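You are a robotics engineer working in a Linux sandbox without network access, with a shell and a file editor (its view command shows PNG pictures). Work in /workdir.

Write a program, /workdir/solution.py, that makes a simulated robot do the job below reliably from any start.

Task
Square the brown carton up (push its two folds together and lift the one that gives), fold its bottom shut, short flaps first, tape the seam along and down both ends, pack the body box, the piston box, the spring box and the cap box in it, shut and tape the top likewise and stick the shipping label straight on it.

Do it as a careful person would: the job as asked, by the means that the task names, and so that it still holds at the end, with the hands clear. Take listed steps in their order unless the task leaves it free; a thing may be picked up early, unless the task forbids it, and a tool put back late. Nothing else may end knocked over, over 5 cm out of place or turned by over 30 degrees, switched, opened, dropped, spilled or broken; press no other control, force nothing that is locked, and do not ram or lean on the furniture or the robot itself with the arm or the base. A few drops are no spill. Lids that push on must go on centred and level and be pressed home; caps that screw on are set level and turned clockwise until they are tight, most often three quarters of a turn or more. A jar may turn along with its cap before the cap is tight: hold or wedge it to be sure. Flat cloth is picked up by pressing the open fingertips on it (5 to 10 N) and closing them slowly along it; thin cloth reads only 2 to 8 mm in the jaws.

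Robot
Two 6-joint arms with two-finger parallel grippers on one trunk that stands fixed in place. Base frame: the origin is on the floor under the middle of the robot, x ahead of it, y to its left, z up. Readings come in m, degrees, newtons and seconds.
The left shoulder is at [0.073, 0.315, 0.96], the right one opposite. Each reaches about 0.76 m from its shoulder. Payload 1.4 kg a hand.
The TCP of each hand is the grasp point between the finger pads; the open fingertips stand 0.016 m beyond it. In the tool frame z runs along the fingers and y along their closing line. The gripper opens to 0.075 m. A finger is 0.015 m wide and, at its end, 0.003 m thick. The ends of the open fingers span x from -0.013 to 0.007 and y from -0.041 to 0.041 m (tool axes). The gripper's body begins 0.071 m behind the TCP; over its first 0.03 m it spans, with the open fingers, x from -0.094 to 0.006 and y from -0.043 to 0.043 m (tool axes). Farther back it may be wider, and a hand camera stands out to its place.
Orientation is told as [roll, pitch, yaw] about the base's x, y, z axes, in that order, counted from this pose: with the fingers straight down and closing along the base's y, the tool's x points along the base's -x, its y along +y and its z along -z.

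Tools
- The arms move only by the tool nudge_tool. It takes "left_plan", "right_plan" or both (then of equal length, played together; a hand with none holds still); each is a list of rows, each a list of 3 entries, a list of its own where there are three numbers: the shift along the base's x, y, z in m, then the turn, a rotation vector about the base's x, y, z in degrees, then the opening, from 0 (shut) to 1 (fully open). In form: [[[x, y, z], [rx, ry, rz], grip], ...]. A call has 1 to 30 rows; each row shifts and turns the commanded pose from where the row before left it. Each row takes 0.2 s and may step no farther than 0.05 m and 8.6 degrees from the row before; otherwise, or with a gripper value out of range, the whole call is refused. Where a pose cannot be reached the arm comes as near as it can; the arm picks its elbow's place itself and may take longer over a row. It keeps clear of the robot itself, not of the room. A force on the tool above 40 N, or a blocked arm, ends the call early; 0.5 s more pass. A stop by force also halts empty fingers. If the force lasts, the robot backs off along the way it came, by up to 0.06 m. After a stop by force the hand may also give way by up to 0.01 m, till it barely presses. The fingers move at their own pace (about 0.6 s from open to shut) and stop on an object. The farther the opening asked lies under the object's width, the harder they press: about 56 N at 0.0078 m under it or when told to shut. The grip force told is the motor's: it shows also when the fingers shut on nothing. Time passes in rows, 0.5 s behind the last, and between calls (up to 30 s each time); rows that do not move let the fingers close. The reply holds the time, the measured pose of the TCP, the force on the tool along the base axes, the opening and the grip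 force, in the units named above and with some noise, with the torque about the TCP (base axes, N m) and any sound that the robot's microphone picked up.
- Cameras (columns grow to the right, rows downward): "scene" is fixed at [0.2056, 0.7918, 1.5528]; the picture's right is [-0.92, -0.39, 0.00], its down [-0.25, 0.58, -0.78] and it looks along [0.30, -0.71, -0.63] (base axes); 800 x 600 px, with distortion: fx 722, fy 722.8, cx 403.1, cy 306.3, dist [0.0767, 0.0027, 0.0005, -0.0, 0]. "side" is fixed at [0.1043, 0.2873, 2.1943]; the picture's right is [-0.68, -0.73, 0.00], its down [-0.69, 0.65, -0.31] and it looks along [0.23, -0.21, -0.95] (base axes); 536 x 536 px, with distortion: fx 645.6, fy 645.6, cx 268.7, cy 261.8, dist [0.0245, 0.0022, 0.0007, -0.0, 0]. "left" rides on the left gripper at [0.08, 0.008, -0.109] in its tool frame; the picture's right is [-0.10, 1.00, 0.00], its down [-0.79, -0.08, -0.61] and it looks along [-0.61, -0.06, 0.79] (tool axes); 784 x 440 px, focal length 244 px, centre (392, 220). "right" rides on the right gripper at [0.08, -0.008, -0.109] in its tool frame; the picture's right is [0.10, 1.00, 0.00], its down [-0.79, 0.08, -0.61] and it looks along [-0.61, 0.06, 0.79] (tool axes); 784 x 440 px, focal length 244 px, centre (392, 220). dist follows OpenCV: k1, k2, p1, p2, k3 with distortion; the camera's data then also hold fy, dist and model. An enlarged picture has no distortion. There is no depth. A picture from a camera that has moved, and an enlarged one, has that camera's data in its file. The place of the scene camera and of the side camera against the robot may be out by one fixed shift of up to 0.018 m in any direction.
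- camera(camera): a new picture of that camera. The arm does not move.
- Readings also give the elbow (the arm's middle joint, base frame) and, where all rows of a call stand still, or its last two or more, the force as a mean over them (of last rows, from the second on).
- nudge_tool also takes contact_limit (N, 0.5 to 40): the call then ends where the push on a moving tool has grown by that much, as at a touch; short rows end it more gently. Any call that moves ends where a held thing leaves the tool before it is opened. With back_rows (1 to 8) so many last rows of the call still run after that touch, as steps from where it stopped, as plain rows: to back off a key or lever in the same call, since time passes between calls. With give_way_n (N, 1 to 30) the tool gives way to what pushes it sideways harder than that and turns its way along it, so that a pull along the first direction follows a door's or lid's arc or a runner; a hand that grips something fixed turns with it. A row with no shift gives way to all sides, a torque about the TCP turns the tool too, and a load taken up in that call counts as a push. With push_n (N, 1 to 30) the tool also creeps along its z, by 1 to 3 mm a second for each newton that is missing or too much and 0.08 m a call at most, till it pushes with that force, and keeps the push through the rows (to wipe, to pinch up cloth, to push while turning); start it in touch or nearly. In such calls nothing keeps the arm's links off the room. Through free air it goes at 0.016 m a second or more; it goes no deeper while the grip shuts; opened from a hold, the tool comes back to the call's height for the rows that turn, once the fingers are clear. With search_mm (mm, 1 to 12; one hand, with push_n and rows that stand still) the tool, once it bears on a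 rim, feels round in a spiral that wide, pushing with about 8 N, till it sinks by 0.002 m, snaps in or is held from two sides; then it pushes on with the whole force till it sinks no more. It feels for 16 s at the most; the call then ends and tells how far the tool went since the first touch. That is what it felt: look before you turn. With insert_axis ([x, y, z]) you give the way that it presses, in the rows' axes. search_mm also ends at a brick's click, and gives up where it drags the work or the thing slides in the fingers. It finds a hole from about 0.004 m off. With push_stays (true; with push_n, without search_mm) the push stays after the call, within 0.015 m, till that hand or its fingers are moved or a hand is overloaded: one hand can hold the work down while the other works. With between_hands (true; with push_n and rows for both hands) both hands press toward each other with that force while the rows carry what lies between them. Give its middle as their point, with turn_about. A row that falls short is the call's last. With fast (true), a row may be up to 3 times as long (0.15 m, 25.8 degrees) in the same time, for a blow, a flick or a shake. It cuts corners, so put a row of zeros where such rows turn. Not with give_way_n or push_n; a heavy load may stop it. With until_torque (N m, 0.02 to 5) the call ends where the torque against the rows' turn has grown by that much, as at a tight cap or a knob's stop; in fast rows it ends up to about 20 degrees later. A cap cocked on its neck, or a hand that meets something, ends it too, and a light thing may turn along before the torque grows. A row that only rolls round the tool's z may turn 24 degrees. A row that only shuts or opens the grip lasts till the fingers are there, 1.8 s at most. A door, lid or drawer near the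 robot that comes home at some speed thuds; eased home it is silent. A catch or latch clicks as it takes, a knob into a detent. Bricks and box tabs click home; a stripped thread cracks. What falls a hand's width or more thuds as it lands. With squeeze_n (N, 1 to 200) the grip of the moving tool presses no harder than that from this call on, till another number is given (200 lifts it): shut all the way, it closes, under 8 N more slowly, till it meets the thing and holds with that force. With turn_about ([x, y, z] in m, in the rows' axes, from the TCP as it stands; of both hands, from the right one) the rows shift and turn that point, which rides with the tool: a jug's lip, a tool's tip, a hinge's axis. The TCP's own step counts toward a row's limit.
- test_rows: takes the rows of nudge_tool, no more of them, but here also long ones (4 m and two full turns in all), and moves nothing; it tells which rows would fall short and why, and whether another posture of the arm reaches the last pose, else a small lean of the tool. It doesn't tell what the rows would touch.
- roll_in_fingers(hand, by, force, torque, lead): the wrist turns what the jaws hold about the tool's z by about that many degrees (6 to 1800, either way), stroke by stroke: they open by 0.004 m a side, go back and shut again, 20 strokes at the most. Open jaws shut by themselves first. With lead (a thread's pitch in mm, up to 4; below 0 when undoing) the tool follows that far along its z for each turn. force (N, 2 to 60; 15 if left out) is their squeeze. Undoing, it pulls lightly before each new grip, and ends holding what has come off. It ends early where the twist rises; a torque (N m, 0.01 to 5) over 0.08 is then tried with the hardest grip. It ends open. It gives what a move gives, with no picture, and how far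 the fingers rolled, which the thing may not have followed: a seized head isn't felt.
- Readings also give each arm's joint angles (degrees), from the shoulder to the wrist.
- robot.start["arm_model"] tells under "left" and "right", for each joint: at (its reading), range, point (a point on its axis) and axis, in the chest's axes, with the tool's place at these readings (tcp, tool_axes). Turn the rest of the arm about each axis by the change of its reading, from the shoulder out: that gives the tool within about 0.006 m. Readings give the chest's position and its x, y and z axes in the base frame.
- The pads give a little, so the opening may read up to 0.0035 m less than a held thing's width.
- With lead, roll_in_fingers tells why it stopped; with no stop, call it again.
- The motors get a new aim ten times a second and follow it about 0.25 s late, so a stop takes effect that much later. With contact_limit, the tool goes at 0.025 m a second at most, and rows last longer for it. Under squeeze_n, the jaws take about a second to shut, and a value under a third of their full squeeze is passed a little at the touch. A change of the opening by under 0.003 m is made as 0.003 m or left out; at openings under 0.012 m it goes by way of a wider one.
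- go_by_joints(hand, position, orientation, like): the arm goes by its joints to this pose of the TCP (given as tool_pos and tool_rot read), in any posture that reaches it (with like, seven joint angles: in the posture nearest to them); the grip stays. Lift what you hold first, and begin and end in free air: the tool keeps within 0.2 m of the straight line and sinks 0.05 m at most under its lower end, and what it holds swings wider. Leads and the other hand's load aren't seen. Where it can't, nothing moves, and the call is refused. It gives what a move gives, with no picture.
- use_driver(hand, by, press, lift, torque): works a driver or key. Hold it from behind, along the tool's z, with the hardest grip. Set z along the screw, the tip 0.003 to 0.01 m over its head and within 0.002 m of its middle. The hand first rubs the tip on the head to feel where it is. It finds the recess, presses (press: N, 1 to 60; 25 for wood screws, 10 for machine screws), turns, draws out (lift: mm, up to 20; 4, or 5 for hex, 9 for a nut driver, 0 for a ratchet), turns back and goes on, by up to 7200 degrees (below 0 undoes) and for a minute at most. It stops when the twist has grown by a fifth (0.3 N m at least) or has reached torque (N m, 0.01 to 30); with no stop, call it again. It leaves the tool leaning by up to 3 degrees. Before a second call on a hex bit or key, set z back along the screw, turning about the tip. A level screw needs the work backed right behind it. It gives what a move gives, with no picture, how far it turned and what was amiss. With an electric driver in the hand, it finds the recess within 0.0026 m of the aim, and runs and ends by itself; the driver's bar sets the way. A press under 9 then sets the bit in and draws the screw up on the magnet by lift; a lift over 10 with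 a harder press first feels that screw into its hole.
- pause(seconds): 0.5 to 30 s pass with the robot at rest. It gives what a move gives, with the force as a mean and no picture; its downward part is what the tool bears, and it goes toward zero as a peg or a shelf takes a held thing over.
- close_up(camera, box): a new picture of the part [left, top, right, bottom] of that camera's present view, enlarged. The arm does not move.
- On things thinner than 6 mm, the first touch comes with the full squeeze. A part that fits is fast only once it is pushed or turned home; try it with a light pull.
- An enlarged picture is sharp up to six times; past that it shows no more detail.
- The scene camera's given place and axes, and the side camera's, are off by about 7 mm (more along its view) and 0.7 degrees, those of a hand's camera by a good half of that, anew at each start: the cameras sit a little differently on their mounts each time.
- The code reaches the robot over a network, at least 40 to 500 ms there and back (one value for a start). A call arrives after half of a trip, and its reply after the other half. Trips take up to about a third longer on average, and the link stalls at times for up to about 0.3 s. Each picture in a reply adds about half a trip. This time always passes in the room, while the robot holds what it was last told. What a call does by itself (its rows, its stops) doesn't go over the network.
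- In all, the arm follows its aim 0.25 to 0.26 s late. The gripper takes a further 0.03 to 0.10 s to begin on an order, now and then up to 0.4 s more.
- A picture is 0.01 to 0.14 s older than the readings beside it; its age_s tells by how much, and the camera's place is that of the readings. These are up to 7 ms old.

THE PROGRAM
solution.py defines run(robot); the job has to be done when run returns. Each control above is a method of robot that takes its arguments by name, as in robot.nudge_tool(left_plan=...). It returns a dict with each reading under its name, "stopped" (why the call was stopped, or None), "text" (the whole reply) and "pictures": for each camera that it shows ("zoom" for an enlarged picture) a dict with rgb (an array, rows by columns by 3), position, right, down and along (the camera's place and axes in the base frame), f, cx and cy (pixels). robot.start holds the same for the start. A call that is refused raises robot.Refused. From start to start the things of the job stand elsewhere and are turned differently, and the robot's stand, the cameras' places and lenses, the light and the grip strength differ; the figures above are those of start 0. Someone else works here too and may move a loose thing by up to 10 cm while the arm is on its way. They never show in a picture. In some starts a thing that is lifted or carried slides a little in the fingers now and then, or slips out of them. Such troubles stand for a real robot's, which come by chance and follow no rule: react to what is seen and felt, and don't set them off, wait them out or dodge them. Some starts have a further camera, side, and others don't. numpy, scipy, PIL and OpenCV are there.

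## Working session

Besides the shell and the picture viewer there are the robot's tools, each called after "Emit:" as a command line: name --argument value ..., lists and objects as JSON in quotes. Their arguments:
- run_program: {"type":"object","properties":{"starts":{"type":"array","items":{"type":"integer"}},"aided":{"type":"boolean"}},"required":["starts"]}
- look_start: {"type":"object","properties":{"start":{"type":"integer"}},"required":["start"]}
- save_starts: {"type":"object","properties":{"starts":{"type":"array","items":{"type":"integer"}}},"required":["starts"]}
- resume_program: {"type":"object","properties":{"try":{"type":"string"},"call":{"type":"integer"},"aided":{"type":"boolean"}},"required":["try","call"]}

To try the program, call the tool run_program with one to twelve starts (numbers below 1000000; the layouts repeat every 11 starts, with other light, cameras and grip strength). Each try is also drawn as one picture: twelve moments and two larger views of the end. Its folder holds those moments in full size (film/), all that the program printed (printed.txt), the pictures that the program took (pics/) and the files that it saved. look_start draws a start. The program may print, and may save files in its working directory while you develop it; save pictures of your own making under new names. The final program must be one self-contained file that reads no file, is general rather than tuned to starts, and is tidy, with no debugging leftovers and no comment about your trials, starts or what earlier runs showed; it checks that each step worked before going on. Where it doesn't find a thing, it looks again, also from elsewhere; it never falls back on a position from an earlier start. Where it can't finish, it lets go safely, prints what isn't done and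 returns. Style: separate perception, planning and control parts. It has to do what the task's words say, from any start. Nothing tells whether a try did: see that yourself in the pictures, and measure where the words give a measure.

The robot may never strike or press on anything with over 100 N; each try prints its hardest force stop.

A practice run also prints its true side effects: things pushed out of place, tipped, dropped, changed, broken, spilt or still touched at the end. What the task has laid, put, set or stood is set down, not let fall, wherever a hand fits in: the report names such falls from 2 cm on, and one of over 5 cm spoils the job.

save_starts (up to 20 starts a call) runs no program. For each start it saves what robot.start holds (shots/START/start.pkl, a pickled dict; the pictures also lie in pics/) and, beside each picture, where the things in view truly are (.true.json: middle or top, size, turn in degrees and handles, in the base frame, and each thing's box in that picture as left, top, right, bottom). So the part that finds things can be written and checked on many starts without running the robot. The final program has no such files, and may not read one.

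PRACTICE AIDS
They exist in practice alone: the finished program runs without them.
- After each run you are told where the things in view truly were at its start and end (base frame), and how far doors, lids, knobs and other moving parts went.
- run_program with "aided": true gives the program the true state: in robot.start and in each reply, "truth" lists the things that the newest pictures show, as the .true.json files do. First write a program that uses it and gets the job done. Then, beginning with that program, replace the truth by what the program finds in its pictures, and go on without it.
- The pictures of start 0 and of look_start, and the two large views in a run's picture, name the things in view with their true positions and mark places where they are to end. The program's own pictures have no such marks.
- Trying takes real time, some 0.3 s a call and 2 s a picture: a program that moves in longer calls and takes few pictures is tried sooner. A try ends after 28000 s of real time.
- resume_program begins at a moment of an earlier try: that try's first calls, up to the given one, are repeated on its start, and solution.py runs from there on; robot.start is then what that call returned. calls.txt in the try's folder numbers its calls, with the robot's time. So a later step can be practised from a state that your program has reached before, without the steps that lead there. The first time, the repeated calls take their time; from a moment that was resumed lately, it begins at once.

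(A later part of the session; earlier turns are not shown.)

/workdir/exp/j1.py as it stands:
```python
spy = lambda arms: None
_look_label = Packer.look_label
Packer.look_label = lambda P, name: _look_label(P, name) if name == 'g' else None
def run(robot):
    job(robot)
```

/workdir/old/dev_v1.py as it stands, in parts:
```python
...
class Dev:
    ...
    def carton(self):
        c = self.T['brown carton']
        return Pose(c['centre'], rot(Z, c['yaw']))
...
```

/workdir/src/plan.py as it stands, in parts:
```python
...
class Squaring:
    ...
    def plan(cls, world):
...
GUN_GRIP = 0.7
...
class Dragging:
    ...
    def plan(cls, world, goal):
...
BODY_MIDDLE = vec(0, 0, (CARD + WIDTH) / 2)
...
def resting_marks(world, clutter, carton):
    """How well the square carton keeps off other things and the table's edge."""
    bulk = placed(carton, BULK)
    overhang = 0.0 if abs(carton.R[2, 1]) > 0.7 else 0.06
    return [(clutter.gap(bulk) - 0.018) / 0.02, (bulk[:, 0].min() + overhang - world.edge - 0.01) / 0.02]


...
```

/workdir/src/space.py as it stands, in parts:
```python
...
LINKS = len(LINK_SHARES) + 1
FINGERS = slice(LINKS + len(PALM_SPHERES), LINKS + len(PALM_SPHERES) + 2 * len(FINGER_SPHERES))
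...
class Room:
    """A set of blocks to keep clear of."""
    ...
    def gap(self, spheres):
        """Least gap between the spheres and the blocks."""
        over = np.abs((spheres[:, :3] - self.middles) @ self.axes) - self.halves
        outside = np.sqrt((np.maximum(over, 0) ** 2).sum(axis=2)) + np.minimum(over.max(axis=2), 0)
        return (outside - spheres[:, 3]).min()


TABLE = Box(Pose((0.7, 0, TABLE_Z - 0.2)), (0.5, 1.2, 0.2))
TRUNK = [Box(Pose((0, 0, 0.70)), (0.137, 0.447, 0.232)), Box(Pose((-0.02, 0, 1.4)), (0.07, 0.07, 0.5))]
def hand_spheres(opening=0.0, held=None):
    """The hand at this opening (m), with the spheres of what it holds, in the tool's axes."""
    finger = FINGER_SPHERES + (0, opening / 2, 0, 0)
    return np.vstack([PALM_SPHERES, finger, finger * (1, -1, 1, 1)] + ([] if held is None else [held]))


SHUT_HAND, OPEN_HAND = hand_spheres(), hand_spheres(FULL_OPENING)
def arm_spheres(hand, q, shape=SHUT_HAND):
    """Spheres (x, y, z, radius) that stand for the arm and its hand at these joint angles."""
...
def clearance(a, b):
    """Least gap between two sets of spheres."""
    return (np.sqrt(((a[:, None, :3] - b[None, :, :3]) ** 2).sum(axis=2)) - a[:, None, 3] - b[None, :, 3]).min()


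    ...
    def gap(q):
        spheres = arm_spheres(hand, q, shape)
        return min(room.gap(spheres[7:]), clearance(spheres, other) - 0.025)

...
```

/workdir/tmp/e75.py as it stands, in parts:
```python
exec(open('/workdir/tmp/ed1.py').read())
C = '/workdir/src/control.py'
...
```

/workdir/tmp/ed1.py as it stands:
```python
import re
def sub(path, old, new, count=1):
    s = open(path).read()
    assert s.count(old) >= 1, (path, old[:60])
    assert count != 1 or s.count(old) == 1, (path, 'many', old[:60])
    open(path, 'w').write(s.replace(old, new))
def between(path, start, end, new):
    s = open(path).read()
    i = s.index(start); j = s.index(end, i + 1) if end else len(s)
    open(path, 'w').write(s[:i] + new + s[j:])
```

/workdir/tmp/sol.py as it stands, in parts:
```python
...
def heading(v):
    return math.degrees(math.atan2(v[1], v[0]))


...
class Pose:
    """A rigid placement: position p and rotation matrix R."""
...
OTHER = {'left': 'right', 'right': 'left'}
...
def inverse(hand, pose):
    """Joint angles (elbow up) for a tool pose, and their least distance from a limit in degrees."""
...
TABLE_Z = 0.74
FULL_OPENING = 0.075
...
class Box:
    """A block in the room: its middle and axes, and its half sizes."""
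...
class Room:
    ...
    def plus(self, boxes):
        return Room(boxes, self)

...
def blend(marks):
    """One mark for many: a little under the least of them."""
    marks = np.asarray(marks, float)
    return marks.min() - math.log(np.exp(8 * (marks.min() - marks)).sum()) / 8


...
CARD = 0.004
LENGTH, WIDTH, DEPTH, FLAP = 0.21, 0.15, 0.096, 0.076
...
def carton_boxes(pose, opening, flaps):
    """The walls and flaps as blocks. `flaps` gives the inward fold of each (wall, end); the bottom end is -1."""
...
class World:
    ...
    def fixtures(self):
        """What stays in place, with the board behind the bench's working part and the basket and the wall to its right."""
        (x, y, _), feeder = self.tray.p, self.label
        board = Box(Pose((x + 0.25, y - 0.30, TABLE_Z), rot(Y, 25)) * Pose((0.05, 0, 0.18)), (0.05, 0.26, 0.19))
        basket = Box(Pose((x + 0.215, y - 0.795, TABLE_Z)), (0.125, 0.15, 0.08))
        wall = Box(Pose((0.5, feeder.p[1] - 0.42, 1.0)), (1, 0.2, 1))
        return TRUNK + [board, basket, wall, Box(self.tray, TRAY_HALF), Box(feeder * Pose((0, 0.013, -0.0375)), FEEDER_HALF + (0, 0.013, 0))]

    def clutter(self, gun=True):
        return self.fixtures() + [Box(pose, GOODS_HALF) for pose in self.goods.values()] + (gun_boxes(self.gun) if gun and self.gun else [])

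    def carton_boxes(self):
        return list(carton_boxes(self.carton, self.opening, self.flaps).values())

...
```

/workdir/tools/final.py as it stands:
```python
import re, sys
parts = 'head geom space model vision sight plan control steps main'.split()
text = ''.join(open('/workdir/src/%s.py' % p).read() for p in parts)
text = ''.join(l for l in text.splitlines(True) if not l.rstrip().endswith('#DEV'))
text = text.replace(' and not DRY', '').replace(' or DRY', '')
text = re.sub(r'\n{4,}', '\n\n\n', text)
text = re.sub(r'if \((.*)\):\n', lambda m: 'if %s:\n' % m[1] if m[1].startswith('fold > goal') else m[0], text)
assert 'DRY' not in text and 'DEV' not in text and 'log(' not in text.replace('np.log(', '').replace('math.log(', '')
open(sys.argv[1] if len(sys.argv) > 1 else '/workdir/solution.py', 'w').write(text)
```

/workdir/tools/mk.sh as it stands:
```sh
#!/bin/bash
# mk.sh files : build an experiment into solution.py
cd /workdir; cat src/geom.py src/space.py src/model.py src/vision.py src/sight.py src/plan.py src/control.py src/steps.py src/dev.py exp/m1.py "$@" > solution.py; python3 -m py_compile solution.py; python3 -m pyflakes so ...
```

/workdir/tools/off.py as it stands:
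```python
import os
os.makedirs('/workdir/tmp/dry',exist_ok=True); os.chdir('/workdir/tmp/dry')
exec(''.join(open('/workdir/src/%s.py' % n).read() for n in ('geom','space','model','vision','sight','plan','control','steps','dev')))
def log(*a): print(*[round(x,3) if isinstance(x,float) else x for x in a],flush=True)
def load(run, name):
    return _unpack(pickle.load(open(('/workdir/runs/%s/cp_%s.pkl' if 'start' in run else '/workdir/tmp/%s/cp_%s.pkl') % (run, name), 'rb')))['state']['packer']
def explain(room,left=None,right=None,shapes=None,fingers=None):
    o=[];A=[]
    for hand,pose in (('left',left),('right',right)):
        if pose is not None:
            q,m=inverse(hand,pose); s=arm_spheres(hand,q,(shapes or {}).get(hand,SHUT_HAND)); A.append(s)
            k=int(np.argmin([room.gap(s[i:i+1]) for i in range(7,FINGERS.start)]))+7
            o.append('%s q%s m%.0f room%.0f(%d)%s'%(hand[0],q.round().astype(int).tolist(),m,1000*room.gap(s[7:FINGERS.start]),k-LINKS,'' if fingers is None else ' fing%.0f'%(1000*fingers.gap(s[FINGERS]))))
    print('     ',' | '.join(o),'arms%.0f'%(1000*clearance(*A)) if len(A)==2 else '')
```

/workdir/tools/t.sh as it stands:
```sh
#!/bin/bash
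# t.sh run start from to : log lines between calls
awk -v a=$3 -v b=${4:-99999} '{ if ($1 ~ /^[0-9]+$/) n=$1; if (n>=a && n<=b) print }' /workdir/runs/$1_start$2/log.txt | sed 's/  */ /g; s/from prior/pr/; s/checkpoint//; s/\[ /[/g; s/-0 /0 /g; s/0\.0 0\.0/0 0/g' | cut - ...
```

```bash
cd /workdir && grep '!! arms' runs/073_start61/log.txt | head -5; cat > tmp/o11.py <<'EOF'
exec(open('/workdir/tools/off.py').read())
def close(P, hand, pose, shape, tag):
    w = P.world
    q, m = inverse(hand, pose); s = arm_spheres(hand, q, shape)
    groups = {'table': [TABLE], 'trunk': TRUNK, 'fix': w.fixtures()[2:], 'carton': w.carton_boxes()}
    print(tag, q.round(), end=' ')
    for k, b in groups.items():
        r = Room(b); g = [r.gap(s[i:i + 1]) for i in range(5, FINGERS.start)]; i = int(np.argmin(g))
        print(k, round(1000 * g[i]), '(%d)' % (i + 5), s[i + 5][:3].round(2), end='; ')
    o = P.arms; other = arm_spheres(OTHER[hand], inverse(OTHER[hand], o.goal[OTHER[hand]][0])[0], SHUT_HAND)
    print('arms', round(1000 * clearance(s, other)), 'LINKS', LINKS)
for run in ('073_start61', '072_start50', '073_start57', '073_start58', '073_start56', '073_start62'):
    P = load(run, 'long-1' if '072' in run else 'turned-1')
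    close(P, 'right', P.world.gun * P.taping_grasp, hand_spheres(0.054), run)
    print('    carton', (P.world.carton * BODY_MIDDLE).round(3), heading(P.world.carton.R[:, 0]))
EOF
python3 tmp/o11.py; sed -n '/^def ease/,/^def [a-z]*(/p' src/space.py src/plan.py | head -30; sed -n '/^class Taping/,/^class Labelling/p' src/plan.py
```

```text
073_start61 [16. 50. 88. 58. 86. 15.] table 65 (16) [ 0.46 -0.16  0.83]; trunk 156 (22) [ 0.32 -0.19  0.91]; fix 17 (17) [ 0.46 -0.21  0.83]; carton -29 (13) [ 0.5  -0.18  0.91]; def ease(room, left=None, right=None, shapes=None, fingers=None, apart=0.035):
    """How freely the arms stand at these poses: 1 is ample, 0 is just enough.

    The fingers, which are meant to touch the work, are only kept clear of the room `fingers`."""
    marks, arms = [], []
    for hand, pose in (('left', left), ('right', right)):
        if pose is not None:
            q, margin = inverse(hand, pose)
            spheres = arm_spheres(hand, q, (shapes or {}).get(hand, SHUT_HAND))
            marks += [(margin - 4) / 14, (room.gap(spheres[7:FINGERS.start]) - 0.005) / 0.025,
                      (room.gap(spheres[KNUCKLES]) + 0.001) / 0.008]
            if len(spheres) > FINGERS.stop and fingers is not None:
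                marks.append((fingers.gap(spheres[FINGERS.stop:]) - 0.005) / 0.02)
            if fingers is not None:
                marks.append(fingers.gap(spheres[FINGERS]) / 0.015)
            spheres[FINGERS, 3] -= 0.008
            arms.append(spheres)
    if len(arms) == 2:
        marks.append((clearance(*arms) - apart) / 0.04)
    return blend(marks)


def blend(marks):
class Taping:
    """The roller goes up the far end, along the seam and down the near end, while the left hand holds the carton.

    Places are those of the roller's axle, in the axes of the rim."""

    END, TOP, DROP = LENGTH / 2 + CARD + 0.008, 0.009, 0.055
    BOUNDS = [(0, 14), (0, 40), (54, 70), (-0.05, 0.06)] + NATURAL

    def __init__(self, rim, grasp, first_tilt, middle_tilt, last_tilt, place, *turns):
        self.rim, self.grasp = Pose(rim.p, axes_zx(Z, -np.sign(rim.R[0, 0]) * rim.R[:, 0])), grasp
        self.tilts, self.shift = (first_tilt, middle_tilt, last_tilt), np.zeros(3)
        point = self.rim * vec(place, -WIDTH / 2 + 0.018, CARD / 2)
        self.steady, self.cost = pressing(point, natural('left', point, *turns), -Z), 2 * abs(place)

    def hand(self, place, height, tilt=None):
        """At no tilt the gun's nose points down; with more, the handle leads."""
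        tilt = np.interp(place, (-self.END, -0.04, self.END - 0.02), self.tilts) if tilt is None else tilt
        axes = self.rim.R @ np.column_stack([-Z, -X, Y]) @ rot(Z, tilt)
        return touching(self.rim * (vec(place, 0, height) + self.shift), axes, ROLLER) * self.grasp

    def mark(self, clutter, seam_hold=None):
        half = (LENGTH / 2 + CARD, WIDTH / 2 + CARD, (self.rim.p[2] - TABLE_Z) / 2)
        room, gun = clutter.plus([Box(self.rim * Pose(-half[2] * Z), half)]), hand_spheres(0.022, placed(self.grasp.inv(), GUN_SPHERES))
        early = [self.hand(-self.END - 0.022, -self.DROP), self.hand(-self.END - 0.022, 0.01), self.hand(-0.05, self.TOP)]
        late = [self.hand(place, self.TOP) for place in (-0.05, 0.02, self.END)] + [self.hand(self.END + 0.005, -self.DROP, tilt) for tilt in (None, 30)]
        marks = [ease(room, seam_hold, hand, {'left': SEAM_HAND, 'right': gun}, None) for hand in early]
        marks += [ease(room, right=early[0], shapes={'right': gun}, fingers=clutter)]
        return blend(marks + [ease(room, self.steady, hand, {'right': gun}, None) for hand in late] + [1.2]) - self.cost

    @classmethod
    def plan(cls, world, grasp, seam_hold):
        rim, clutter = rim_of(world.carton)[0], Room(world.clutter(gun=False) + [TABLE])
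        values, mark = best(lambda *values: cls(rim, grasp, *values).mark(clutter, seam_hold), cls.BOUNDS, enough=0.3)
        log('   plan tape', values.round(2), mark)  #DEV
        return cls(rim, grasp, *values), mark

    @classmethod
    def place(cls, world, grasp, end):
        """Where the carton is to stand, with this end up, for its long flaps and the tape: x, y and the seam's heading."""
        clutter, things = Room(world.clutter(gun=False) + [TABLE]), Room(world.clutter())

        def score(x, y, seam, *values):
            carton = standing_pose(x, y, seam, end)
            plan = cls(rim_of(carton)[0], grasp, *values)
            farthest = plan.hand(-cls.END - 0.022, 0.01).shifted(0.012 * X)
            marks = [plan.mark(clutter), (inverse('right', farthest)[1] - 12) / 40, 0.6] + resting_marks(world, things, carton)
            return blend(marks) - 0.003 * abs(seam - 160) - 0.5 * math.hypot(x - 0.46, y)

        values, mark = best(score, [(0.42, 0.545), (-0.08, 0.16), (150, 175)] + cls.BOUNDS, enough=0.2)
        log('   plan tape place', values.round(2), mark)  #DEV
        return (*values[:3], end)


class Labelling:Traceback (most recent call last):
  File "/workdir/tmp/o11.py", line 14, in <module>
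    close(P, 'right', P.world.gun * P.taping_grasp, hand_spheres(0.054), run)
    ~~~~~^^^^^^^^^^^^^^^^^^^^^^^^^^^^^^^^^^^^^^^^^^^^^^^^^^^^^^^^^^^^^^^^^^^^
  File "/workdir/tmp/o11.py", line 10, in close
    o = P.arms; other = arm_spheres(OTHER[hand], inverse(OTHER[hand], o.goal[OTHER[hand]][0])[0], SHUT_HAND)
        ^^^^^^
AttributeError: 'Packer' object has no attribute 'arms'
```

```bash
cd /workdir && grep -h "plan tape place" runs/073_start{61,57,58,56,62,59}/log.txt | cut -c1-90; grep "see .* carton" runs/073_start61/log.txt | awk '$2>230 && $2<330' | cut -c1-150 | sed 's/  */ /g'; sed -i "s/^    o = P.arms.*$/    print()/; /print('arms'/d" tmp/o11.py; python3 tmp/o11.py; sed -n '/^def resting_marks/,/^def /p' src/plan.py
```

```text
   plan tape place [  0.48  -0.07 160.32  13.56  34.9   54.     0.06  79.6  -33.69 -61.27]
   plan tape place [  0.47  -0.07 162.42  13.73  35.45  54.08   0.06  80.   -30.78 -72.33]
   plan tape place [  0.48  -0.04 159.96  13.09  18.44  54.02   0.06  80.   -35.56 -59.25]
   plan tape place [  0.49  -0.05 154.85  14.    35.35  54.71   0.06  80.   -42.94 -66.16]
   plan tape place [  0.5   -0.04 153.53  13.24  27.84  54.     0.06  80.   -43.42 -59.61]
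   plan tape place [  0.48  -0.06 159.23  14.    40.    54.     0.06  80.   -40.04 -66.87]
 see 237 carton 0.83/0.05 (siscleri) at [ 0.471 -0.065 0.864] h-20 from prior [-4. -0.] 0.3 open 89/88 ERR -0.1 -3.0 0.3 | -0.0 0.0 -0.5
 see 243 carton 0.85 (siscleri) at [ 0.471 -0.065 0.864] h-20 from prior [0. 0.] 0.1 open 89/89 ERR 0.1 -2.8 0.3 | -0.1 0.0 -0.4
 see 260 carton 0.86 (siscle) at [ 0.474 -0.063 0.864] h-17 from prior [3. 2.] 3.1 open 90/89 lb=90/84 ERR -1.3 -2.9 0.6 | -0.2 0.0 -0.2
 see 273 carton 0.95 (sisc) at [ 0.475 -0.064 0.864] h-17 from prior [ 0. -1.] 0.1 open 90/89 lb=90/84 ERR -1.5 -4.0 0.7 | 0.1 -0.1 -0.3
 see 278 carton 0.88 (siscle) at [ 0.475 -0.063 0.864] h-17 from prior [0. 1.] 0.1 open 90/89 lb=90/84 ERR -1.3 -3.4 0.8 | 0.1 0.1 -0.3
 see 293 carton 0.93 (siscri) at [ 0.475 -0.064 0.864] h-17 from prior [-0. -1.] 0.0 open 90/89 ERR -1.4 -4.2 0.9 | 0.0 -0.0 -0.1
 see 313 carton 0.76/0.60/0.66/0.81/0.76 (siscleri) at [ 0.462 -0.065 0.864] h-22 from prior [-12. -1.] 5.6 open 89/89 ERR 0.7 -3.8 0.7 | 0.0 -0.
 see 325 carton 0.92/0.63/0.74/0.92/0.76 (siscleri) at [ 0.461 -0.064 0.864] h-22 from prior [-1. 1.] 0.1 open 89/88 lb=88/84 ERR -0.6 -3.1 0.8 | 
073_start61 [16. 50. 88. 58. 86. 15.] table 65 (16) [ 0.46 -0.16  0.83]; trunk 156 (22) [ 0.32 -0.19  0.91]; fix 17 (17) [ 0.46 -0.21  0.83]; carton -29 (13) [ 0.5  -0.18  0.91]; 
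    carton [ 0.471 -0.065  0.864] -19.939711839319042
072_start50 [15. 50. 88. 58. 86. 13.] table 65 (16) [ 0.46 -0.17  0.83]; trunk 159 (22) [ 0.32 -0.2   0.91]; fix 15 (17) [ 0.46 -0.22  0.83]; carton 25 (13) [ 0.5  -0.19  0.91]; 
    carton [ 0.488 -0.028  0.864] -15.191317035627023
073_start57 [11. 48. 91. 56. 87.  9.] table 65 (16) [ 0.46 -0.2   0.83]; trunk 156 (22) [ 0.32 -0.23  0.91]; fix 29 (17) [ 0.46 -0.25  0.83]; carton 2 (13) [ 0.5  -0.22  0.91]; 
    carton [ 0.467 -0.074  0.864] -18.152040017806726
073_start58 [14. 58. 71. 65. 87. 13.] table 67 (16) [ 0.51 -0.16  0.83]; trunk 202 (22) [ 0.36 -0.19  0.91]; fix 25 (17) [ 0.51 -0.21  0.83]; carton -19 (13) [ 0.55 -0.18  0.91]; 
    carton [ 0.477 -0.04   0.864] -20.407514348419582
073_start56 [-4. 56. 76. 64. 91. -2.] table 65 (16) [ 0.51 -0.3   0.83]; trunk 201 (22) [ 0.36 -0.33  0.91]; fix 37 (17) [ 0.5  -0.35  0.83]; carton 115 (13) [ 0.55 -0.33  0.91]; 
    carton [ 0.49  -0.057  0.864] -25.08768528442716
073_start62 [-4. 52. 83. 61. 91. -4.] table 65 (16) [ 0.49 -0.3   0.83]; trunk 184 (22) [ 0.34 -0.33  0.91]; fix 23 (17) [ 0.49 -0.35  0.83]; carton 122 (13) [ 0.53 -0.33  0.91]; 
    carton [ 0.493 -0.046  0.864] -27.043602503697308
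def resting_marks(world, clutter, carton):
    """How well the square carton keeps off other things and the table's edge."""
    bulk = placed(carton, BULK)
    overhang = 0.0 if abs(carton.R[2, 1]) > 0.7 else 0.06
    return [(clutter.gap(bulk) - 0.018) / 0.02, (bulk[:, 0].min() + overhang - world.edge - 0.01) / 0.02]


def flap_face(rim, outward, fold, radius, along):
```

```bash
cd /workdir && CUT=130 tools/t.sh 073 65 744 757; CUT=130 tools/t.sh 072 50 582 592;  sed -n '/^class Packing/,/^def plan_goods_grasp/p' src/plan.py
```

```text
744 move t1365 L 421 83 948 e -2 2 -4/0 1 0 F -2 1 -1 w46
745 move t1366 L 424 82 952 e 0 2 -0/1 0 0 F 0 0 1 w46
 held 746 cap box 0.951 462 18
747 move t1371 L 415 95 805 e 2 -2 4/0 0 0 F -1 0 0 w46
 held 748 cap box 0.961 462 8
749 move t1373 L 417 94 803 e 4 -3 2/-1 -1 0 F 2 -2 0 w46
750 move t1374 L 415 96 803 e 2 -1 2/0 -1 0 F 1 -1 0 w46
751 move t1375 L 415 96 802 e 2 -1 2/-1 -1 0 F 0 0 0 w46
 ! 751 ['the left forearm leant on something, up to 5 N']
752 move t1377 L 418 92 798 e 5 -5 10/-1 -1 0 F 0 -1 2 w46
 ! 752 ['the left forearm leant on something, up to 6 N']
 !! body 752 move left -0.009
753 move t1379 L 420 91 798 e 7 -6 9/-2 -2 0 F -1 1 2 w55
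 ! 753 ['the left forearm leant on something, up to 7 N']
 !! body 753 move left -0.009
754 move t1382 L 420 83 944 e -3 2 -9/1 1 0 F -1 1 -1 w55
 ! 754 ['the left forearm leant on something, up to 6 N']
 see 758 cap box 0.90 (siscleri) at [0.42 0.114 0.765] h-9 pr [5. -9.] 0.4 tilt 0 ERR -1.6 1.1 1.0 | 0 0 0.0
 see 762 carton 0.88 (siscleri) at [0.433 0.064 0.792] h76 pr [1. 0.] 0.4 open 89/89 kb=90/84 fb=90/84 ERR -0.5 -0.7 1.2 | -0.3 -0
==  packed call 762
 cpu 37.839
 plan fold [45.85 37.03 -2.07 -0.65 67.95 37.6 -0.24 0.19] 0.384
583 move t1023 L 418 92 803 e 2 -1 3/0 0 0 F 0 0 0 w47
 held 584 cap box 0.956 515 8
585 move t1024 L 419 91 801 e 3 -3 0/-1 -1 0 F 0 0 0 w47
586 move t1025 L 418 91 801 e 3 -2 1/-1 -1 0 F 2 -1 -1 w47
587 move t1027 L 418 92 801 e 3 -2 0/0 -1 0 F 1 -1 0 w47
588 move t1028 L 423 89 796 e 7 -5 8/-1 -2 0 F 0 -1 2 w47
 ! 588 ['the left forearm leant on something, up to 6 N']
 !! body 588 move left -0.011
589 move t1030 L 423 89 796 e 7 -5 7/-1 -2 0 F 1 0 1 w55
 ! 589 ['the left forearm leant on something, up to 7 N']
 !! body 589 move left -0.011
590 move t1033 L 427 79 945 e -3 1 -8/1 1 0 F 0 -1 0 w55
 ! 590 ['the left forearm leant on something, up to 5 N']
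 see 594 cap box 0.88 (siscleri) at [0.427 0.113 0.765] h-9 pr [9. -6.] 0.5 tilt 0 ERR 1.4 0.6 1.0 | 0 0 -0.4
 see 598 carton 0.81 (siscleri) at [0.435 0.06 0.792] h75 pr [0. 1.] 0.1 open 90/90 kb=90/85 fb=90/85 rt=1/11 ERR -0.3 -1.1 1.3 | 
==  packed call 598
 cpu 33.284
 plan fold [45.73 36.74 -2. 0.19 68. 36.59 1.06 -0.28] 0.383
class Packing:
    """The left hand sets a box down in one quarter of the carton. The hand is nearly as long as the carton,
    so it holds the box by one end and goes in leaning, with its camera toward that quarter's end."""

    SHAPE, HOVER = hand_spheres(GOODS_NARROW), 0.01
    BOUNDS = [(-0.028, -0.005), (8, 25), (0.05, 0.055), (0.031, 0.038), (-14, 14), (-6, 6), (-6, 6), (-0.04, 0.04), (-0.04, 0.04)] + 3 * [(-20, 20)]

    def __init__(self, world, quarter, along, lean, x, y, roll, pitch, yaw, *entry):
        self.hold, rim = (along, lean), rim_of(world.carton)[0]
        self.grasp, turn = goods_grasp(1, along, lean), rot(Z, yaw - 90 * quarter[0])
        axes = turn @ rot(Y, roll) @ rot(X, pitch)
        self.end = rim * Pose((quarter[0] * x, quarter[1] * y, CARD - DEPTH + self.HOVER + np.abs(axes[2]) @ GOODS_HALF), axes)
        self.rest = rim * Pose((quarter[0] * x, quarter[1] * y, CARD - DEPTH + GOODS_HALF[2]), turn)
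        self.above = nudged(self.end, np.array((*entry[:2], DEPTH + FLAP + 0.004, *entry[2:])))
        self.cost = 0.01 * math.hypot(roll, pitch) + 0.003 * np.linalg.norm(entry[2:])

    def box(self, share):
        """The box on its way from over the carton (0) to its floor (1)."""
        pose = self.above.toward(self.end, min(1.0, 1.5 * share))
        return Pose((*pose.p[:2], np.interp(share, (0, 1), (self.above.p[2], self.end.p[2]))), pose.R)

    @classmethod
    def plan(cls, world, name, quarter):
        sides = Room([Box(pose, GOODS_HALF) for other, pose in world.goods.items() if other != name]
                     + [Box(box.frame * Pose(-0.05 * Z), box.half + 0.05 * Z)
                        for key, box in carton_boxes(world.carton, 90, world.flaps).items() if key[1] != -1])

        def score(*values):
            plan, marks = cls(world, quarter, *values), [1.0]
            for share in (0, 0.25, 0.45, 0.65, 0.85, 1):
                q, margin = inverse('left', plan.box(share) * plan.grasp)
                marks += [(margin - 4) / 12, sides.gap(arm_spheres('left', q, cls.SHAPE)[7:]) / 0.01, sides.gap(placed(plan.box(share), GOODS_SPHERES)) / 0.01]
            return blend(marks) - plan.cost

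        values, mark = best(score, cls.BOUNDS, 24, 2, 0.1)
        log('   plan pack', name, quarter, values.round(3), mark)  #DEV
        return cls(world, quarter, *values), mark


def plan_goods_grasp(world, name, hold):
```

```bash
cd /workdir && cat > tmp/e76.py <<'EOF'
exec(open('/workdir/tmp/ed1.py').read())
P = '/workdir/src/plan.py'
sub(P, '''    def mark(self, clutter, seam_hold=None):
        half = (LENGTH / 2 + CARD, WIDTH / 2 + CARD, (self.rim.p[2] - TABLE_Z) / 2)
        room, gun = clutter.plus([Box(self.rim * Pose(-half[2] * Z), half)]), hand_spheres(''', '''    def shut_carton(self):
        half = (LENGTH / 2 + CARD, WIDTH / 2 + CARD, (self.rim.p[2] - TABLE_Z) / 2)
        return Box(self.rim * Pose(-half[2] * Z), half)

    def mark(self, clutter, seam_hold=None):
        room, gun = clutter.plus([self.shut_carton()]), hand_spheres(''')
sub(P, '''        clutter, things = Room(world.clutter(gun=False) + [TABLE]), Room(world.clutter())

        def score(x, y, seam, *values):''', '''        clutter, things = Room(world.clutter(gun=False) + [TABLE]), Room(world.clutter())
        at_gun = arm_spheres('right', inverse('right', world.gun * grasp)[0], hand_spheres(GUN_GRIP * FULL_OPENING))

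        def score(x, y, seam, *values):''')
sub(P, '''            marks = [plan.mark(clutter), (inverse('right', farthest)[1] - 12) / 40, 0.6] + resting_marks(world, things, carton)
            return blend(marks) - 0.003''', '''            marks = [plan.mark(clutter), (inverse('right', farthest)[1] - 12) / 40, (Room([plan.shut_carton()]).gap(at_gun) - 0.015) / 0.04, 0.6]
            return blend(marks + resting_marks(world, things, carton)) - 0.003''')
EOF
python3 tmp/e76.py; cat tmp/o9.py
```

```text
exec(open('/workdir/tools/off.py').read())
np.set_printoptions(suppress=True, linewidth=200)
import sys
_l=[]
def log(*a): _l.append(a)
for n in sys.argv[1:]:
  for cp,end in (('short-1',-1),('short1',1)):
    try: P = load(n, cp)
    except FileNotFoundError: continue
    w = P.world
    x,y,seam,_ = Taping.place(w, P.taping_grasp, end); v=_l[-1][1]
    s = Taping(rim_of(standing_pose(x,y,seam,end))[0], P.taping_grasp, *v[3:])
    mid=P.taping_grasp.inv().p
    def sag(h):
        q=inverse('right',h)[0]; return 1000*forward('right',q+np.degrees(jacobian('right',q,mid)[2]*GUN_WEIGHT/JOINT_STIFFNESS)).gap(h)[0]
    far=s.hand(-s.END-0.022,0.01); near=s.hand(s.END+0.005,-s.DROP); gun = hand_spheres(0.022, placed(s.grasp.inv(), GUN_SPHERES))
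    ql=inverse('left',s.steady)[0]; sl=jacobian('left',ql,FINGERTIP)[:3]; k=1/np.linalg.norm(sl@(sl.T@Z/JOINT_STIFFNESS))
    print(n[-2:],end,v.round(2)[:7],'mark %.2f'%_l[-1][2],'J3 %.0f'%inverse('right',far)[0][2],'sag %.0f %.0f'%(sag(far),sag(s.hand(s.END,-s.DROP,42))),'trunk %.0f'%(1000*Room(TRUNK).gap(arm_spheres('right',inverse('right',near)[0],gun)[7:FINGERS.stop])),'k %.0f'%k, 'edge %.3f'%w.edge)
```

```bash
cd /workdir && sed -i "s/'edge %.3f'%w.edge)/'fetch %.0f'%(1000*Room([s.shut_carton()]).gap(arm_spheres('right', inverse('right', w.gun * P.taping_grasp)[0], hand_spheres(0.054)))))/" tmp/o9.py; (python3 tmp/o9.py 072_start{33,45,46,47,49} > tmp/a.out &  python3 tmp/o9.py 072_start{50,51,41,53,54} 073_start59 > tmp/b.out; wait); cat tmp/a.out tmp/b.out | sed 's/  */ /g'
```

```text
33 -1 [ 0.53 -0.02 153.95 13.86 34.1 56.3 0.06] mark 0.17 J3 63 sag 44 45 trunk 49 k 201 fetch 66
33 1 [ 0.55 0.07 157.35 14. 33.57 54. 0. ] mark -0.15 J3 53 sag 50 47 trunk 4 k 171 fetch 160
45 -1 [ 0.48 -0.06 157.11 13.86 36.24 54. 0.06] mark 0.17 J3 62 sag 38 40 trunk 24 k 185 fetch 121
45 1 [ 0.54 -0.03 152.16 13.64 38.24 54. -0.01] mark 0.10 J3 66 sag 44 41 trunk 15 k 163 fetch 161
46 -1 [ 0.45 -0.05 167.93 13.81 32.8 54. 0.06] mark 0.10 J3 54 sag 34 42 trunk 20 k 162 fetch 33
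46 1 [ 0.48 -0.03 150. 14. 37.63 54. -0. ] mark -0.14 J3 89 sag 42 35 trunk 5 k 164 fetch 46
47 -1 [ 0.51 0.01 152.86 14. 35.75 54. 0.06] mark 0.12 J3 56 sag 44 40 trunk 21 k 222 fetch 32
47 1 [ 0.54 -0.01 150.9 14. 38.27 54. 0.06] mark 0.10 J3 65 sag 46 41 trunk 17 k 196 fetch 52
49 -1 [ 0.49 -0.02 158.26 13.79 34.86 54.83 0.06] mark 0.20 J3 62 sag 40 42 trunk 25 k 204 fetch 59
49 1 [ 0.55 -0.03 150. 14. 40. 54. -0.01] mark 0.05 J3 70 sag 45 42 trunk 12 k 156 fetch 63
50 -1 [ 0.49 -0.01 159.12 14. 33.72 54. 0.06] mark 0.15 J3 55 sag 41 41 trunk 20 k 206 fetch 36
50 1 [ 0.49 0.01 156.13 14. 37.39 54.01 -0. ] mark -0.08 J3 75 sag 44 39 trunk 5 k 218 fetch 76
51 -1 [ 0.48 -0.06 156.87 13.92 36.79 54. 0.06] mark 0.17 J3 62 sag 38 40 trunk 25 k 187 fetch 104
51 1 [ 0.54 0.01 150.2 14. 38.97 54. 0.06] mark 0.11 J3 64 sag 47 41 trunk 18 k 207 fetch 189
41 -1 [ 0.49 -0.01 160.29 14. 35.79 54.3 0.06] mark 0.20 J3 62 sag 41 43 trunk 26 k 210 fetch 70
41 1 [ 0.55 -0.01 150.59 9.72 38.85 54. -0.01] mark 0.02 J3 62 sag 45 43 trunk 10 k 161 fetch 77
53 -1 [ 0.49 -0.01 159.29 13.57 36.05 54. 0.06] mark 0.20 J3 63 sag 40 43 trunk 27 k 195 fetch 151
53 1 [ 0.55 -0.02 150.98 9.85 27.94 54. -0.01] mark 0.01 J3 61 sag 45 43 trunk 10 k 163 fetch 145
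54 -1 [ 0.49 0.08 160.14 14. 35.69 54. 0.06] mark 0.15 J3 58 sag 47 46 trunk 23 k 245 fetch 41
54 1 [ 0.55 0.07 158.8 14. 31.42 54.03 -0. ] mark -0.16 J3 51 sag 49 47 trunk 3 k 187 fetch 57
59 -1 [ 0.48 -0.06 159.3 14. 40. 54. 0.06] mark 0.17 J3 59 sag 37 41 trunk 23 k 195 fetch 75
```

```bash
cd /workdir && tools/mk.sh exp/j1.py
```

```text
(no output)
```

Emit:
run_program --starts '[41,44,56,57,58,59,60,61,62,64,65,52]' --aided true

```text
start 41: the program ran to its end; ended at 1514 s after 961 calls; force stops 0; side effects: none; picture: runs/074_start41/film.png
truly, at the start (base frame, m): brown carton middle [0.455, 0.102, 0.742], turned -72.0 degrees; body box middle [0.437, 0.387, 0.762], turned -88.0 degrees; brown carton inside top [0.415, 0.089, 0.818], turned -72.0 degrees; piston box middle [0.437, 0.299, 0.762], turned -93.0 degrees; spring box middle [0.559, 0.387, 0.762], turned -91.0 degrees; cap box middle [0.559, 0.299, 0.762], turned -87.0 degrees; shipping label middle [0.434, -0.424, 0.815], turned -98.0 degrees; brown carton front bottom flap middle [0.373, 0.076, 0.742], turned to 0.0 degrees (shut 90.0, open 0.0); brown carton back bottom flap middle [0.418, -0.067, 0.751], turned to 0.0 degrees (shut 90.0, open 0.0); brown carton left bottom flap middle [0.368, 0.105, 0.748], turned to 0.0 degrees (shut 90.0, open 0.0); brown carton back wall middle [0.5, -0.041, 0.751], turned to 178.0 degrees (shut 90.0, open 0.0); brown carton left wall middle [0.446, 0.13, 0.748], turned to 2.0 degrees (shut 90.0, open 0.0); grey goods tray middle [0.498, 0.343, 0.745], turned -90.0 degrees; brown carton left top flap middle [0.525, 0.155, 0.748], turned to 0.0 degrees (shut 90.0, open 0.0); brown carton front top flap middle [0.538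, 0.128, 0.742], turned to 0.0 degrees (shut 90.0, open 0.0); brown carton back top flap middle [0.583, -0.015, 0.751], turned to 0.0 degrees (shut 90.0, open 0.0)
truly, at the end (base frame, m): brown carton middle [0.565, -0.064, 0.79], turned 177.0 degrees; shipping label middle [0.572, 0.043, 0.84], turned -94.0 degrees; label feeder middle [0.46, -0.428, 0.777], turned -98.0 degrees; grey goods tray middle [0.498, 0.343, 0.745], turned -90.0 degrees; red tape gun middle [0.518, -0.213, 0.769], turned 10.0 degrees; brown carton right top flap middle [0.5, 0.017, 0.834], turned to 89.7 degrees (shut 90.0, open 0.0); brown carton right wall middle [0.462, 0.019, 0.79], turned to 89.6 degrees (shut 90.0, open 0.0); brown carton back wall middle [0.573, 0.089, 0.79], turned to 90.4 degrees (shut 90.0, open 0.0); brown carton back top flap middle [0.571, 0.051, 0.838], turned to 90.0 degrees (shut 90.0, open 0.0)
truly, parts that move: brown carton front bottom flap turns from 90 (shut) to 0 (open) degrees: 0 at the start, -2.3 to 90.3 on the way, 89.9 at the end; brown carton back bottom flap turns from 90 (shut) to 0 (open) degrees: 0 at the start, -6.7 to 90.3 on the way, 89.9 at the end; brown carton left bottom flap turns from 90 (shut) to 0 (open) degrees: 0 at the start, 0 to 141.9 on the way, 89.7 at the end; brown carton back wall turns from 90 (shut) to 0 (open) degrees: 178 at the start, 45 to 178 on the way, 90.4 at the end; brown carton left wall turns from 90 (shut) to 0 (open) degrees: 2 at the start, 2 to 135 on the way, 89.6 at the end; brown carton left top flap turns from 90 (shut) to 0 (open) degrees: 0 at the start, -5.3 to 133.1 on the way, 89.7 at the end; brown carton front top flap turns from 90 (shut) to 0 (open) degrees: 0 at the start, -0.9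 to 90.3 on the way, 90 at the end; brown carton back top flap turns from 90 (shut) to 0 (open) degrees: 0 at the start, -1.8 to 90.3 on the way, 90 at the end

start 44: the program ran to its end; ended at 1486 s after 957 calls; force stops 0; side effects: none; picture: runs/074_start44/film.png
truly, at the start (base frame, m): body box middle [0.487, 0.387, 0.762], turned -88.0 degrees; brown carton inside top [0.494, 0.098, 0.818], turned -106.0 degrees; piston box middle [0.487, 0.299, 0.762], turned -93.0 degrees; spring box middle [0.609, 0.387, 0.762], turned -91.0 degrees; cap box middle [0.609, 0.299, 0.762], turned -87.0 degrees; shipping label middle [0.503, -0.382, 0.815], turned -115.0 degrees; brown carton back bottom flap middle [0.41, -0.034, 0.751], turned to 0.0 degrees (shut 90.0, open 0.0); brown carton right bottom flap middle [0.406, -0.064, 0.744], turned to -0.0 degrees (shut 90.0, open 0.0); brown carton back wall middle [0.494, -0.057, 0.751], turned to 178.0 degrees (shut 90.0, open 0.0); brown carton right wall middle [0.485, -0.087, 0.744], turned to 2.0 degrees (shut 90.0, open 0.0); brown carton front bottom flap middle [0.451, 0.11, 0.742], turned to 0.0 degrees (shut 90.0, open 0.0); brown carton left bottom flap middle [0.463, 0.138, 0.748], turned to 0.0 degrees (shut 90.0, open 0.0); brown carton left wall middle [0.542, 0.116, 0.748], turned to 2.0 degrees (shut 90.0, open 0.0); brown carton right top flap middle [0.565, -0.109, 0.744], turned to -0.0 degrees (shut 90.0, open 0.0); brown carton back top flap middle [0.577, -0.081, 0.751], turned to 0.0 degrees (shut 90.0, open 0.0); grey goods tray middle [0.548, 0.343, 0.745], turned -90.0 degrees
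truly, at the end (base frame, m): brown carton middle [0.568, -0.019, 0.79], turned -178.0 degrees; shipping label middle [0.562, 0.087, 0.84], turned -89.0 degrees; label feeder middle [0.526, -0.393, 0.777], turned -115.0 degrees; grey goods tray middle [0.548, 0.343, 0.745], turned -90.0 degrees; brown carton right top flap middle [0.496, 0.056, 0.834], turned to 89.7 degrees (shut 90.0, open 0.0); brown carton back top flap middle [0.563, 0.096, 0.838], turned to 90.1 degrees (shut 90.0, open 0.0); brown carton back wall middle [0.561, 0.134, 0.79], turned to 90.5 degrees (shut 90.0, open 0.0); brown carton right wall middle [0.458, 0.054, 0.79], turned to 89.5 degrees (shut 90.0, open 0.0); red tape gun middle [0.605, -0.218, 0.769], turned -1.0 degrees
truly, parts that move: brown carton back bottom flap turns from 90 (shut) to 0 (open) degrees: 0 at the start, -6.3 to 90.3 on the way, 90 at the end; brown carton right bottom flap turns from 90 (shut) to 0 (open) degrees: -0 at the start, -0 to 142 on the way, 89.7 at the end; brown carton back wall turns from 90 (shut) to 0 (open) degrees: 178 at the start, 46.1 to 178 on the way, 90.5 at the end; brown carton right wall turns from 90 (shut) to 0 (open) degrees: 2 at the start, 2 to 90.4 on the way, 89.5 at the end; brown carton front bottom flap turns from 90 (shut) to 0 (open) degrees: 0 at the start, -2.4 to 90.3 on the way, 89.9 at the end; brown carton left bottom flap turns from 90 (shut) to 0 (open) degrees: 0 at the start, 0 to 142.4 on the way, 89.7 at the end; brown carton left wall turns from 90 (shut) to 0 (open) degrees: 2 at the start, 2 to 133.9 on the way, 89.5 at the end; brown carton right top flap turns from 90 (shut) to 0 (open) degrees: -0 at the start, -0 to 133.1 on the way, 89.7 at the end

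start 56: the program ran to its end; ended at 1382 s after 986 calls; force stops 1, the hardest at 40 N; side effects: none; picture: runs/074_start56/film.png
truly, at the start (base frame, m): brown carton middle [0.421, 0.009, 0.742], turned -69.0 degrees; body box middle [0.393, 0.293, 0.762], turned -88.0 degrees; brown carton inside top [0.382, -0.007, 0.818], turned -69.0 degrees; piston box middle [0.393, 0.205, 0.762], turned -93.0 degrees; spring box middle [0.515, 0.292, 0.762], turned -91.0 degrees; cap box middle [0.515, 0.204, 0.762], turned -87.0 degrees; shipping label middle [0.381, -0.491, 0.815], turned -101.0 degrees; brown carton left bottom flap middle [0.333, 0.006, 0.748], turned to 0.0 degrees (shut 90.0, open 0.0); brown carton front bottom flap middle [0.341, -0.023, 0.742], turned to 0.0 degrees (shut 90.0, open 0.0); brown carton back bottom flap middle [0.396, -0.163, 0.751], turned to 0.0 degrees (shut 90.0, open 0.0); brown carton left wall middle [0.41, 0.037, 0.748], turned to 2.0 degrees (shut 90.0, open 0.0); brown carton back wall middle [0.476, -0.131, 0.751], turned to 178.0 degrees (shut 90.0, open 0.0); brown carton left top flap middle [0.487, 0.067, 0.748], turned to 0.0 degrees (shut 90.0, open 0.0); brown carton front top flap middle [0.501, 0.04, 0.742], turned to 0.0 degrees (shut 90.0, open 0.0); brown carton back top flap middle [0.556, -0.099, 0.751], turned to 0.0 degrees (shut 90.0, open 0.0); orange t-shirt middle [0.652, 0.491, 0.78], its own corners (two of the hem, then the upper outer ends) [[0.696, 0.432, 0.745], [0.648, 0.468, 0.745], [0.658, 0.59, 0.745], [0.735, 0.453, 0.745]], the middle of its top edge [0.645, 0.516, 0.801], 17% lying open
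truly, at the end (base frame, m): brown carton middle [0.536, -0.098, 0.79], turned -172.0 degrees; shipping label middle [0.529, -0.058, 0.84], turned -82.0 degrees; label feeder middle [0.406, -0.496, 0.777], turned -101.0 degrees; red tape gun middle [0.479, -0.301, 0.769], turned -3.0 degrees; grey goods tray middle [0.454, 0.248, 0.745], turned -90.0 degrees; brown carton right top flap middle [0.457, -0.031, 0.834], turned to 89.7 degrees (shut 90.0, open 0.0); brown carton right wall middle [0.419, -0.036, 0.79], turned to 89.6 degrees (shut 90.0, open 0.0); brown carton front top flap middle [0.53, -0.06, 0.838], turned to 90.0 degrees (shut 90.0, open 0.0); brown carton back wall middle [0.514, 0.054, 0.79], turned to 90.4 degrees (shut 90.0, open 0.0); orange t-shirt middle [0.652, 0.491, 0.78], its own corners (two of the hem, then the upper outer ends) [[0.696, 0.432, 0.745], [0.648, 0.468, 0.745], [0.658, 0.59, 0.745], [0.735, 0.453, 0.745]], the middle of its top edge [0.645, 0.516, 0.801], 17% lying open; brown carton back top flap middle [0.519, 0.016, 0.838], turned to 89.8 degrees (shut 90.0, open 0.0)
truly, parts that move: brown carton left bottom flap turns from 90 (shut) to 0 (open) degrees: 0 at the start, 0 to 143.5 on the way, 89.7 at the end; brown carton front bottom flap turns from 90 (shut) to 0 (open) degrees: 0 at the start, -2.2 to 90.3 on the way, 89.9 at the end; brown carton back bottom flap turns from 90 (shut) to 0 (open) degrees: 0 at the start, -6.4 to 90.3 on the way, 89.9 at the end; brown carton left wall turns from 90 (shut) to 0 (open) degrees: 2 at the start, 2 to 135 on the way, 89.6 at the end; brown carton back wall turns from 90 (shut) to 0 (open) degrees: 178 at the start, 45 to 178 on the way, 90.4 at the end; brown carton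 left top flap turns from 90 (shut) to 0 (open) degrees: 0 at the start, -5.1 to 133.1 on the way, 89.7 at the end; brown carton front top flap turns from 90 (shut) to 0 (open) degrees: 0 at the start, -1 to 90.3 on the way, 90 at the end; brown carton back top flap turns from 90 (shut) to 0 (open) degrees: 0 at the start, 0 to 90.3 on the way, 89.8 at the end
Trying again: an arm was stopped

start 57: the program ran to its end; ended at 1600 s after 1023 calls; force stops 0; side effects: none; picture: runs/074_start57/film.png
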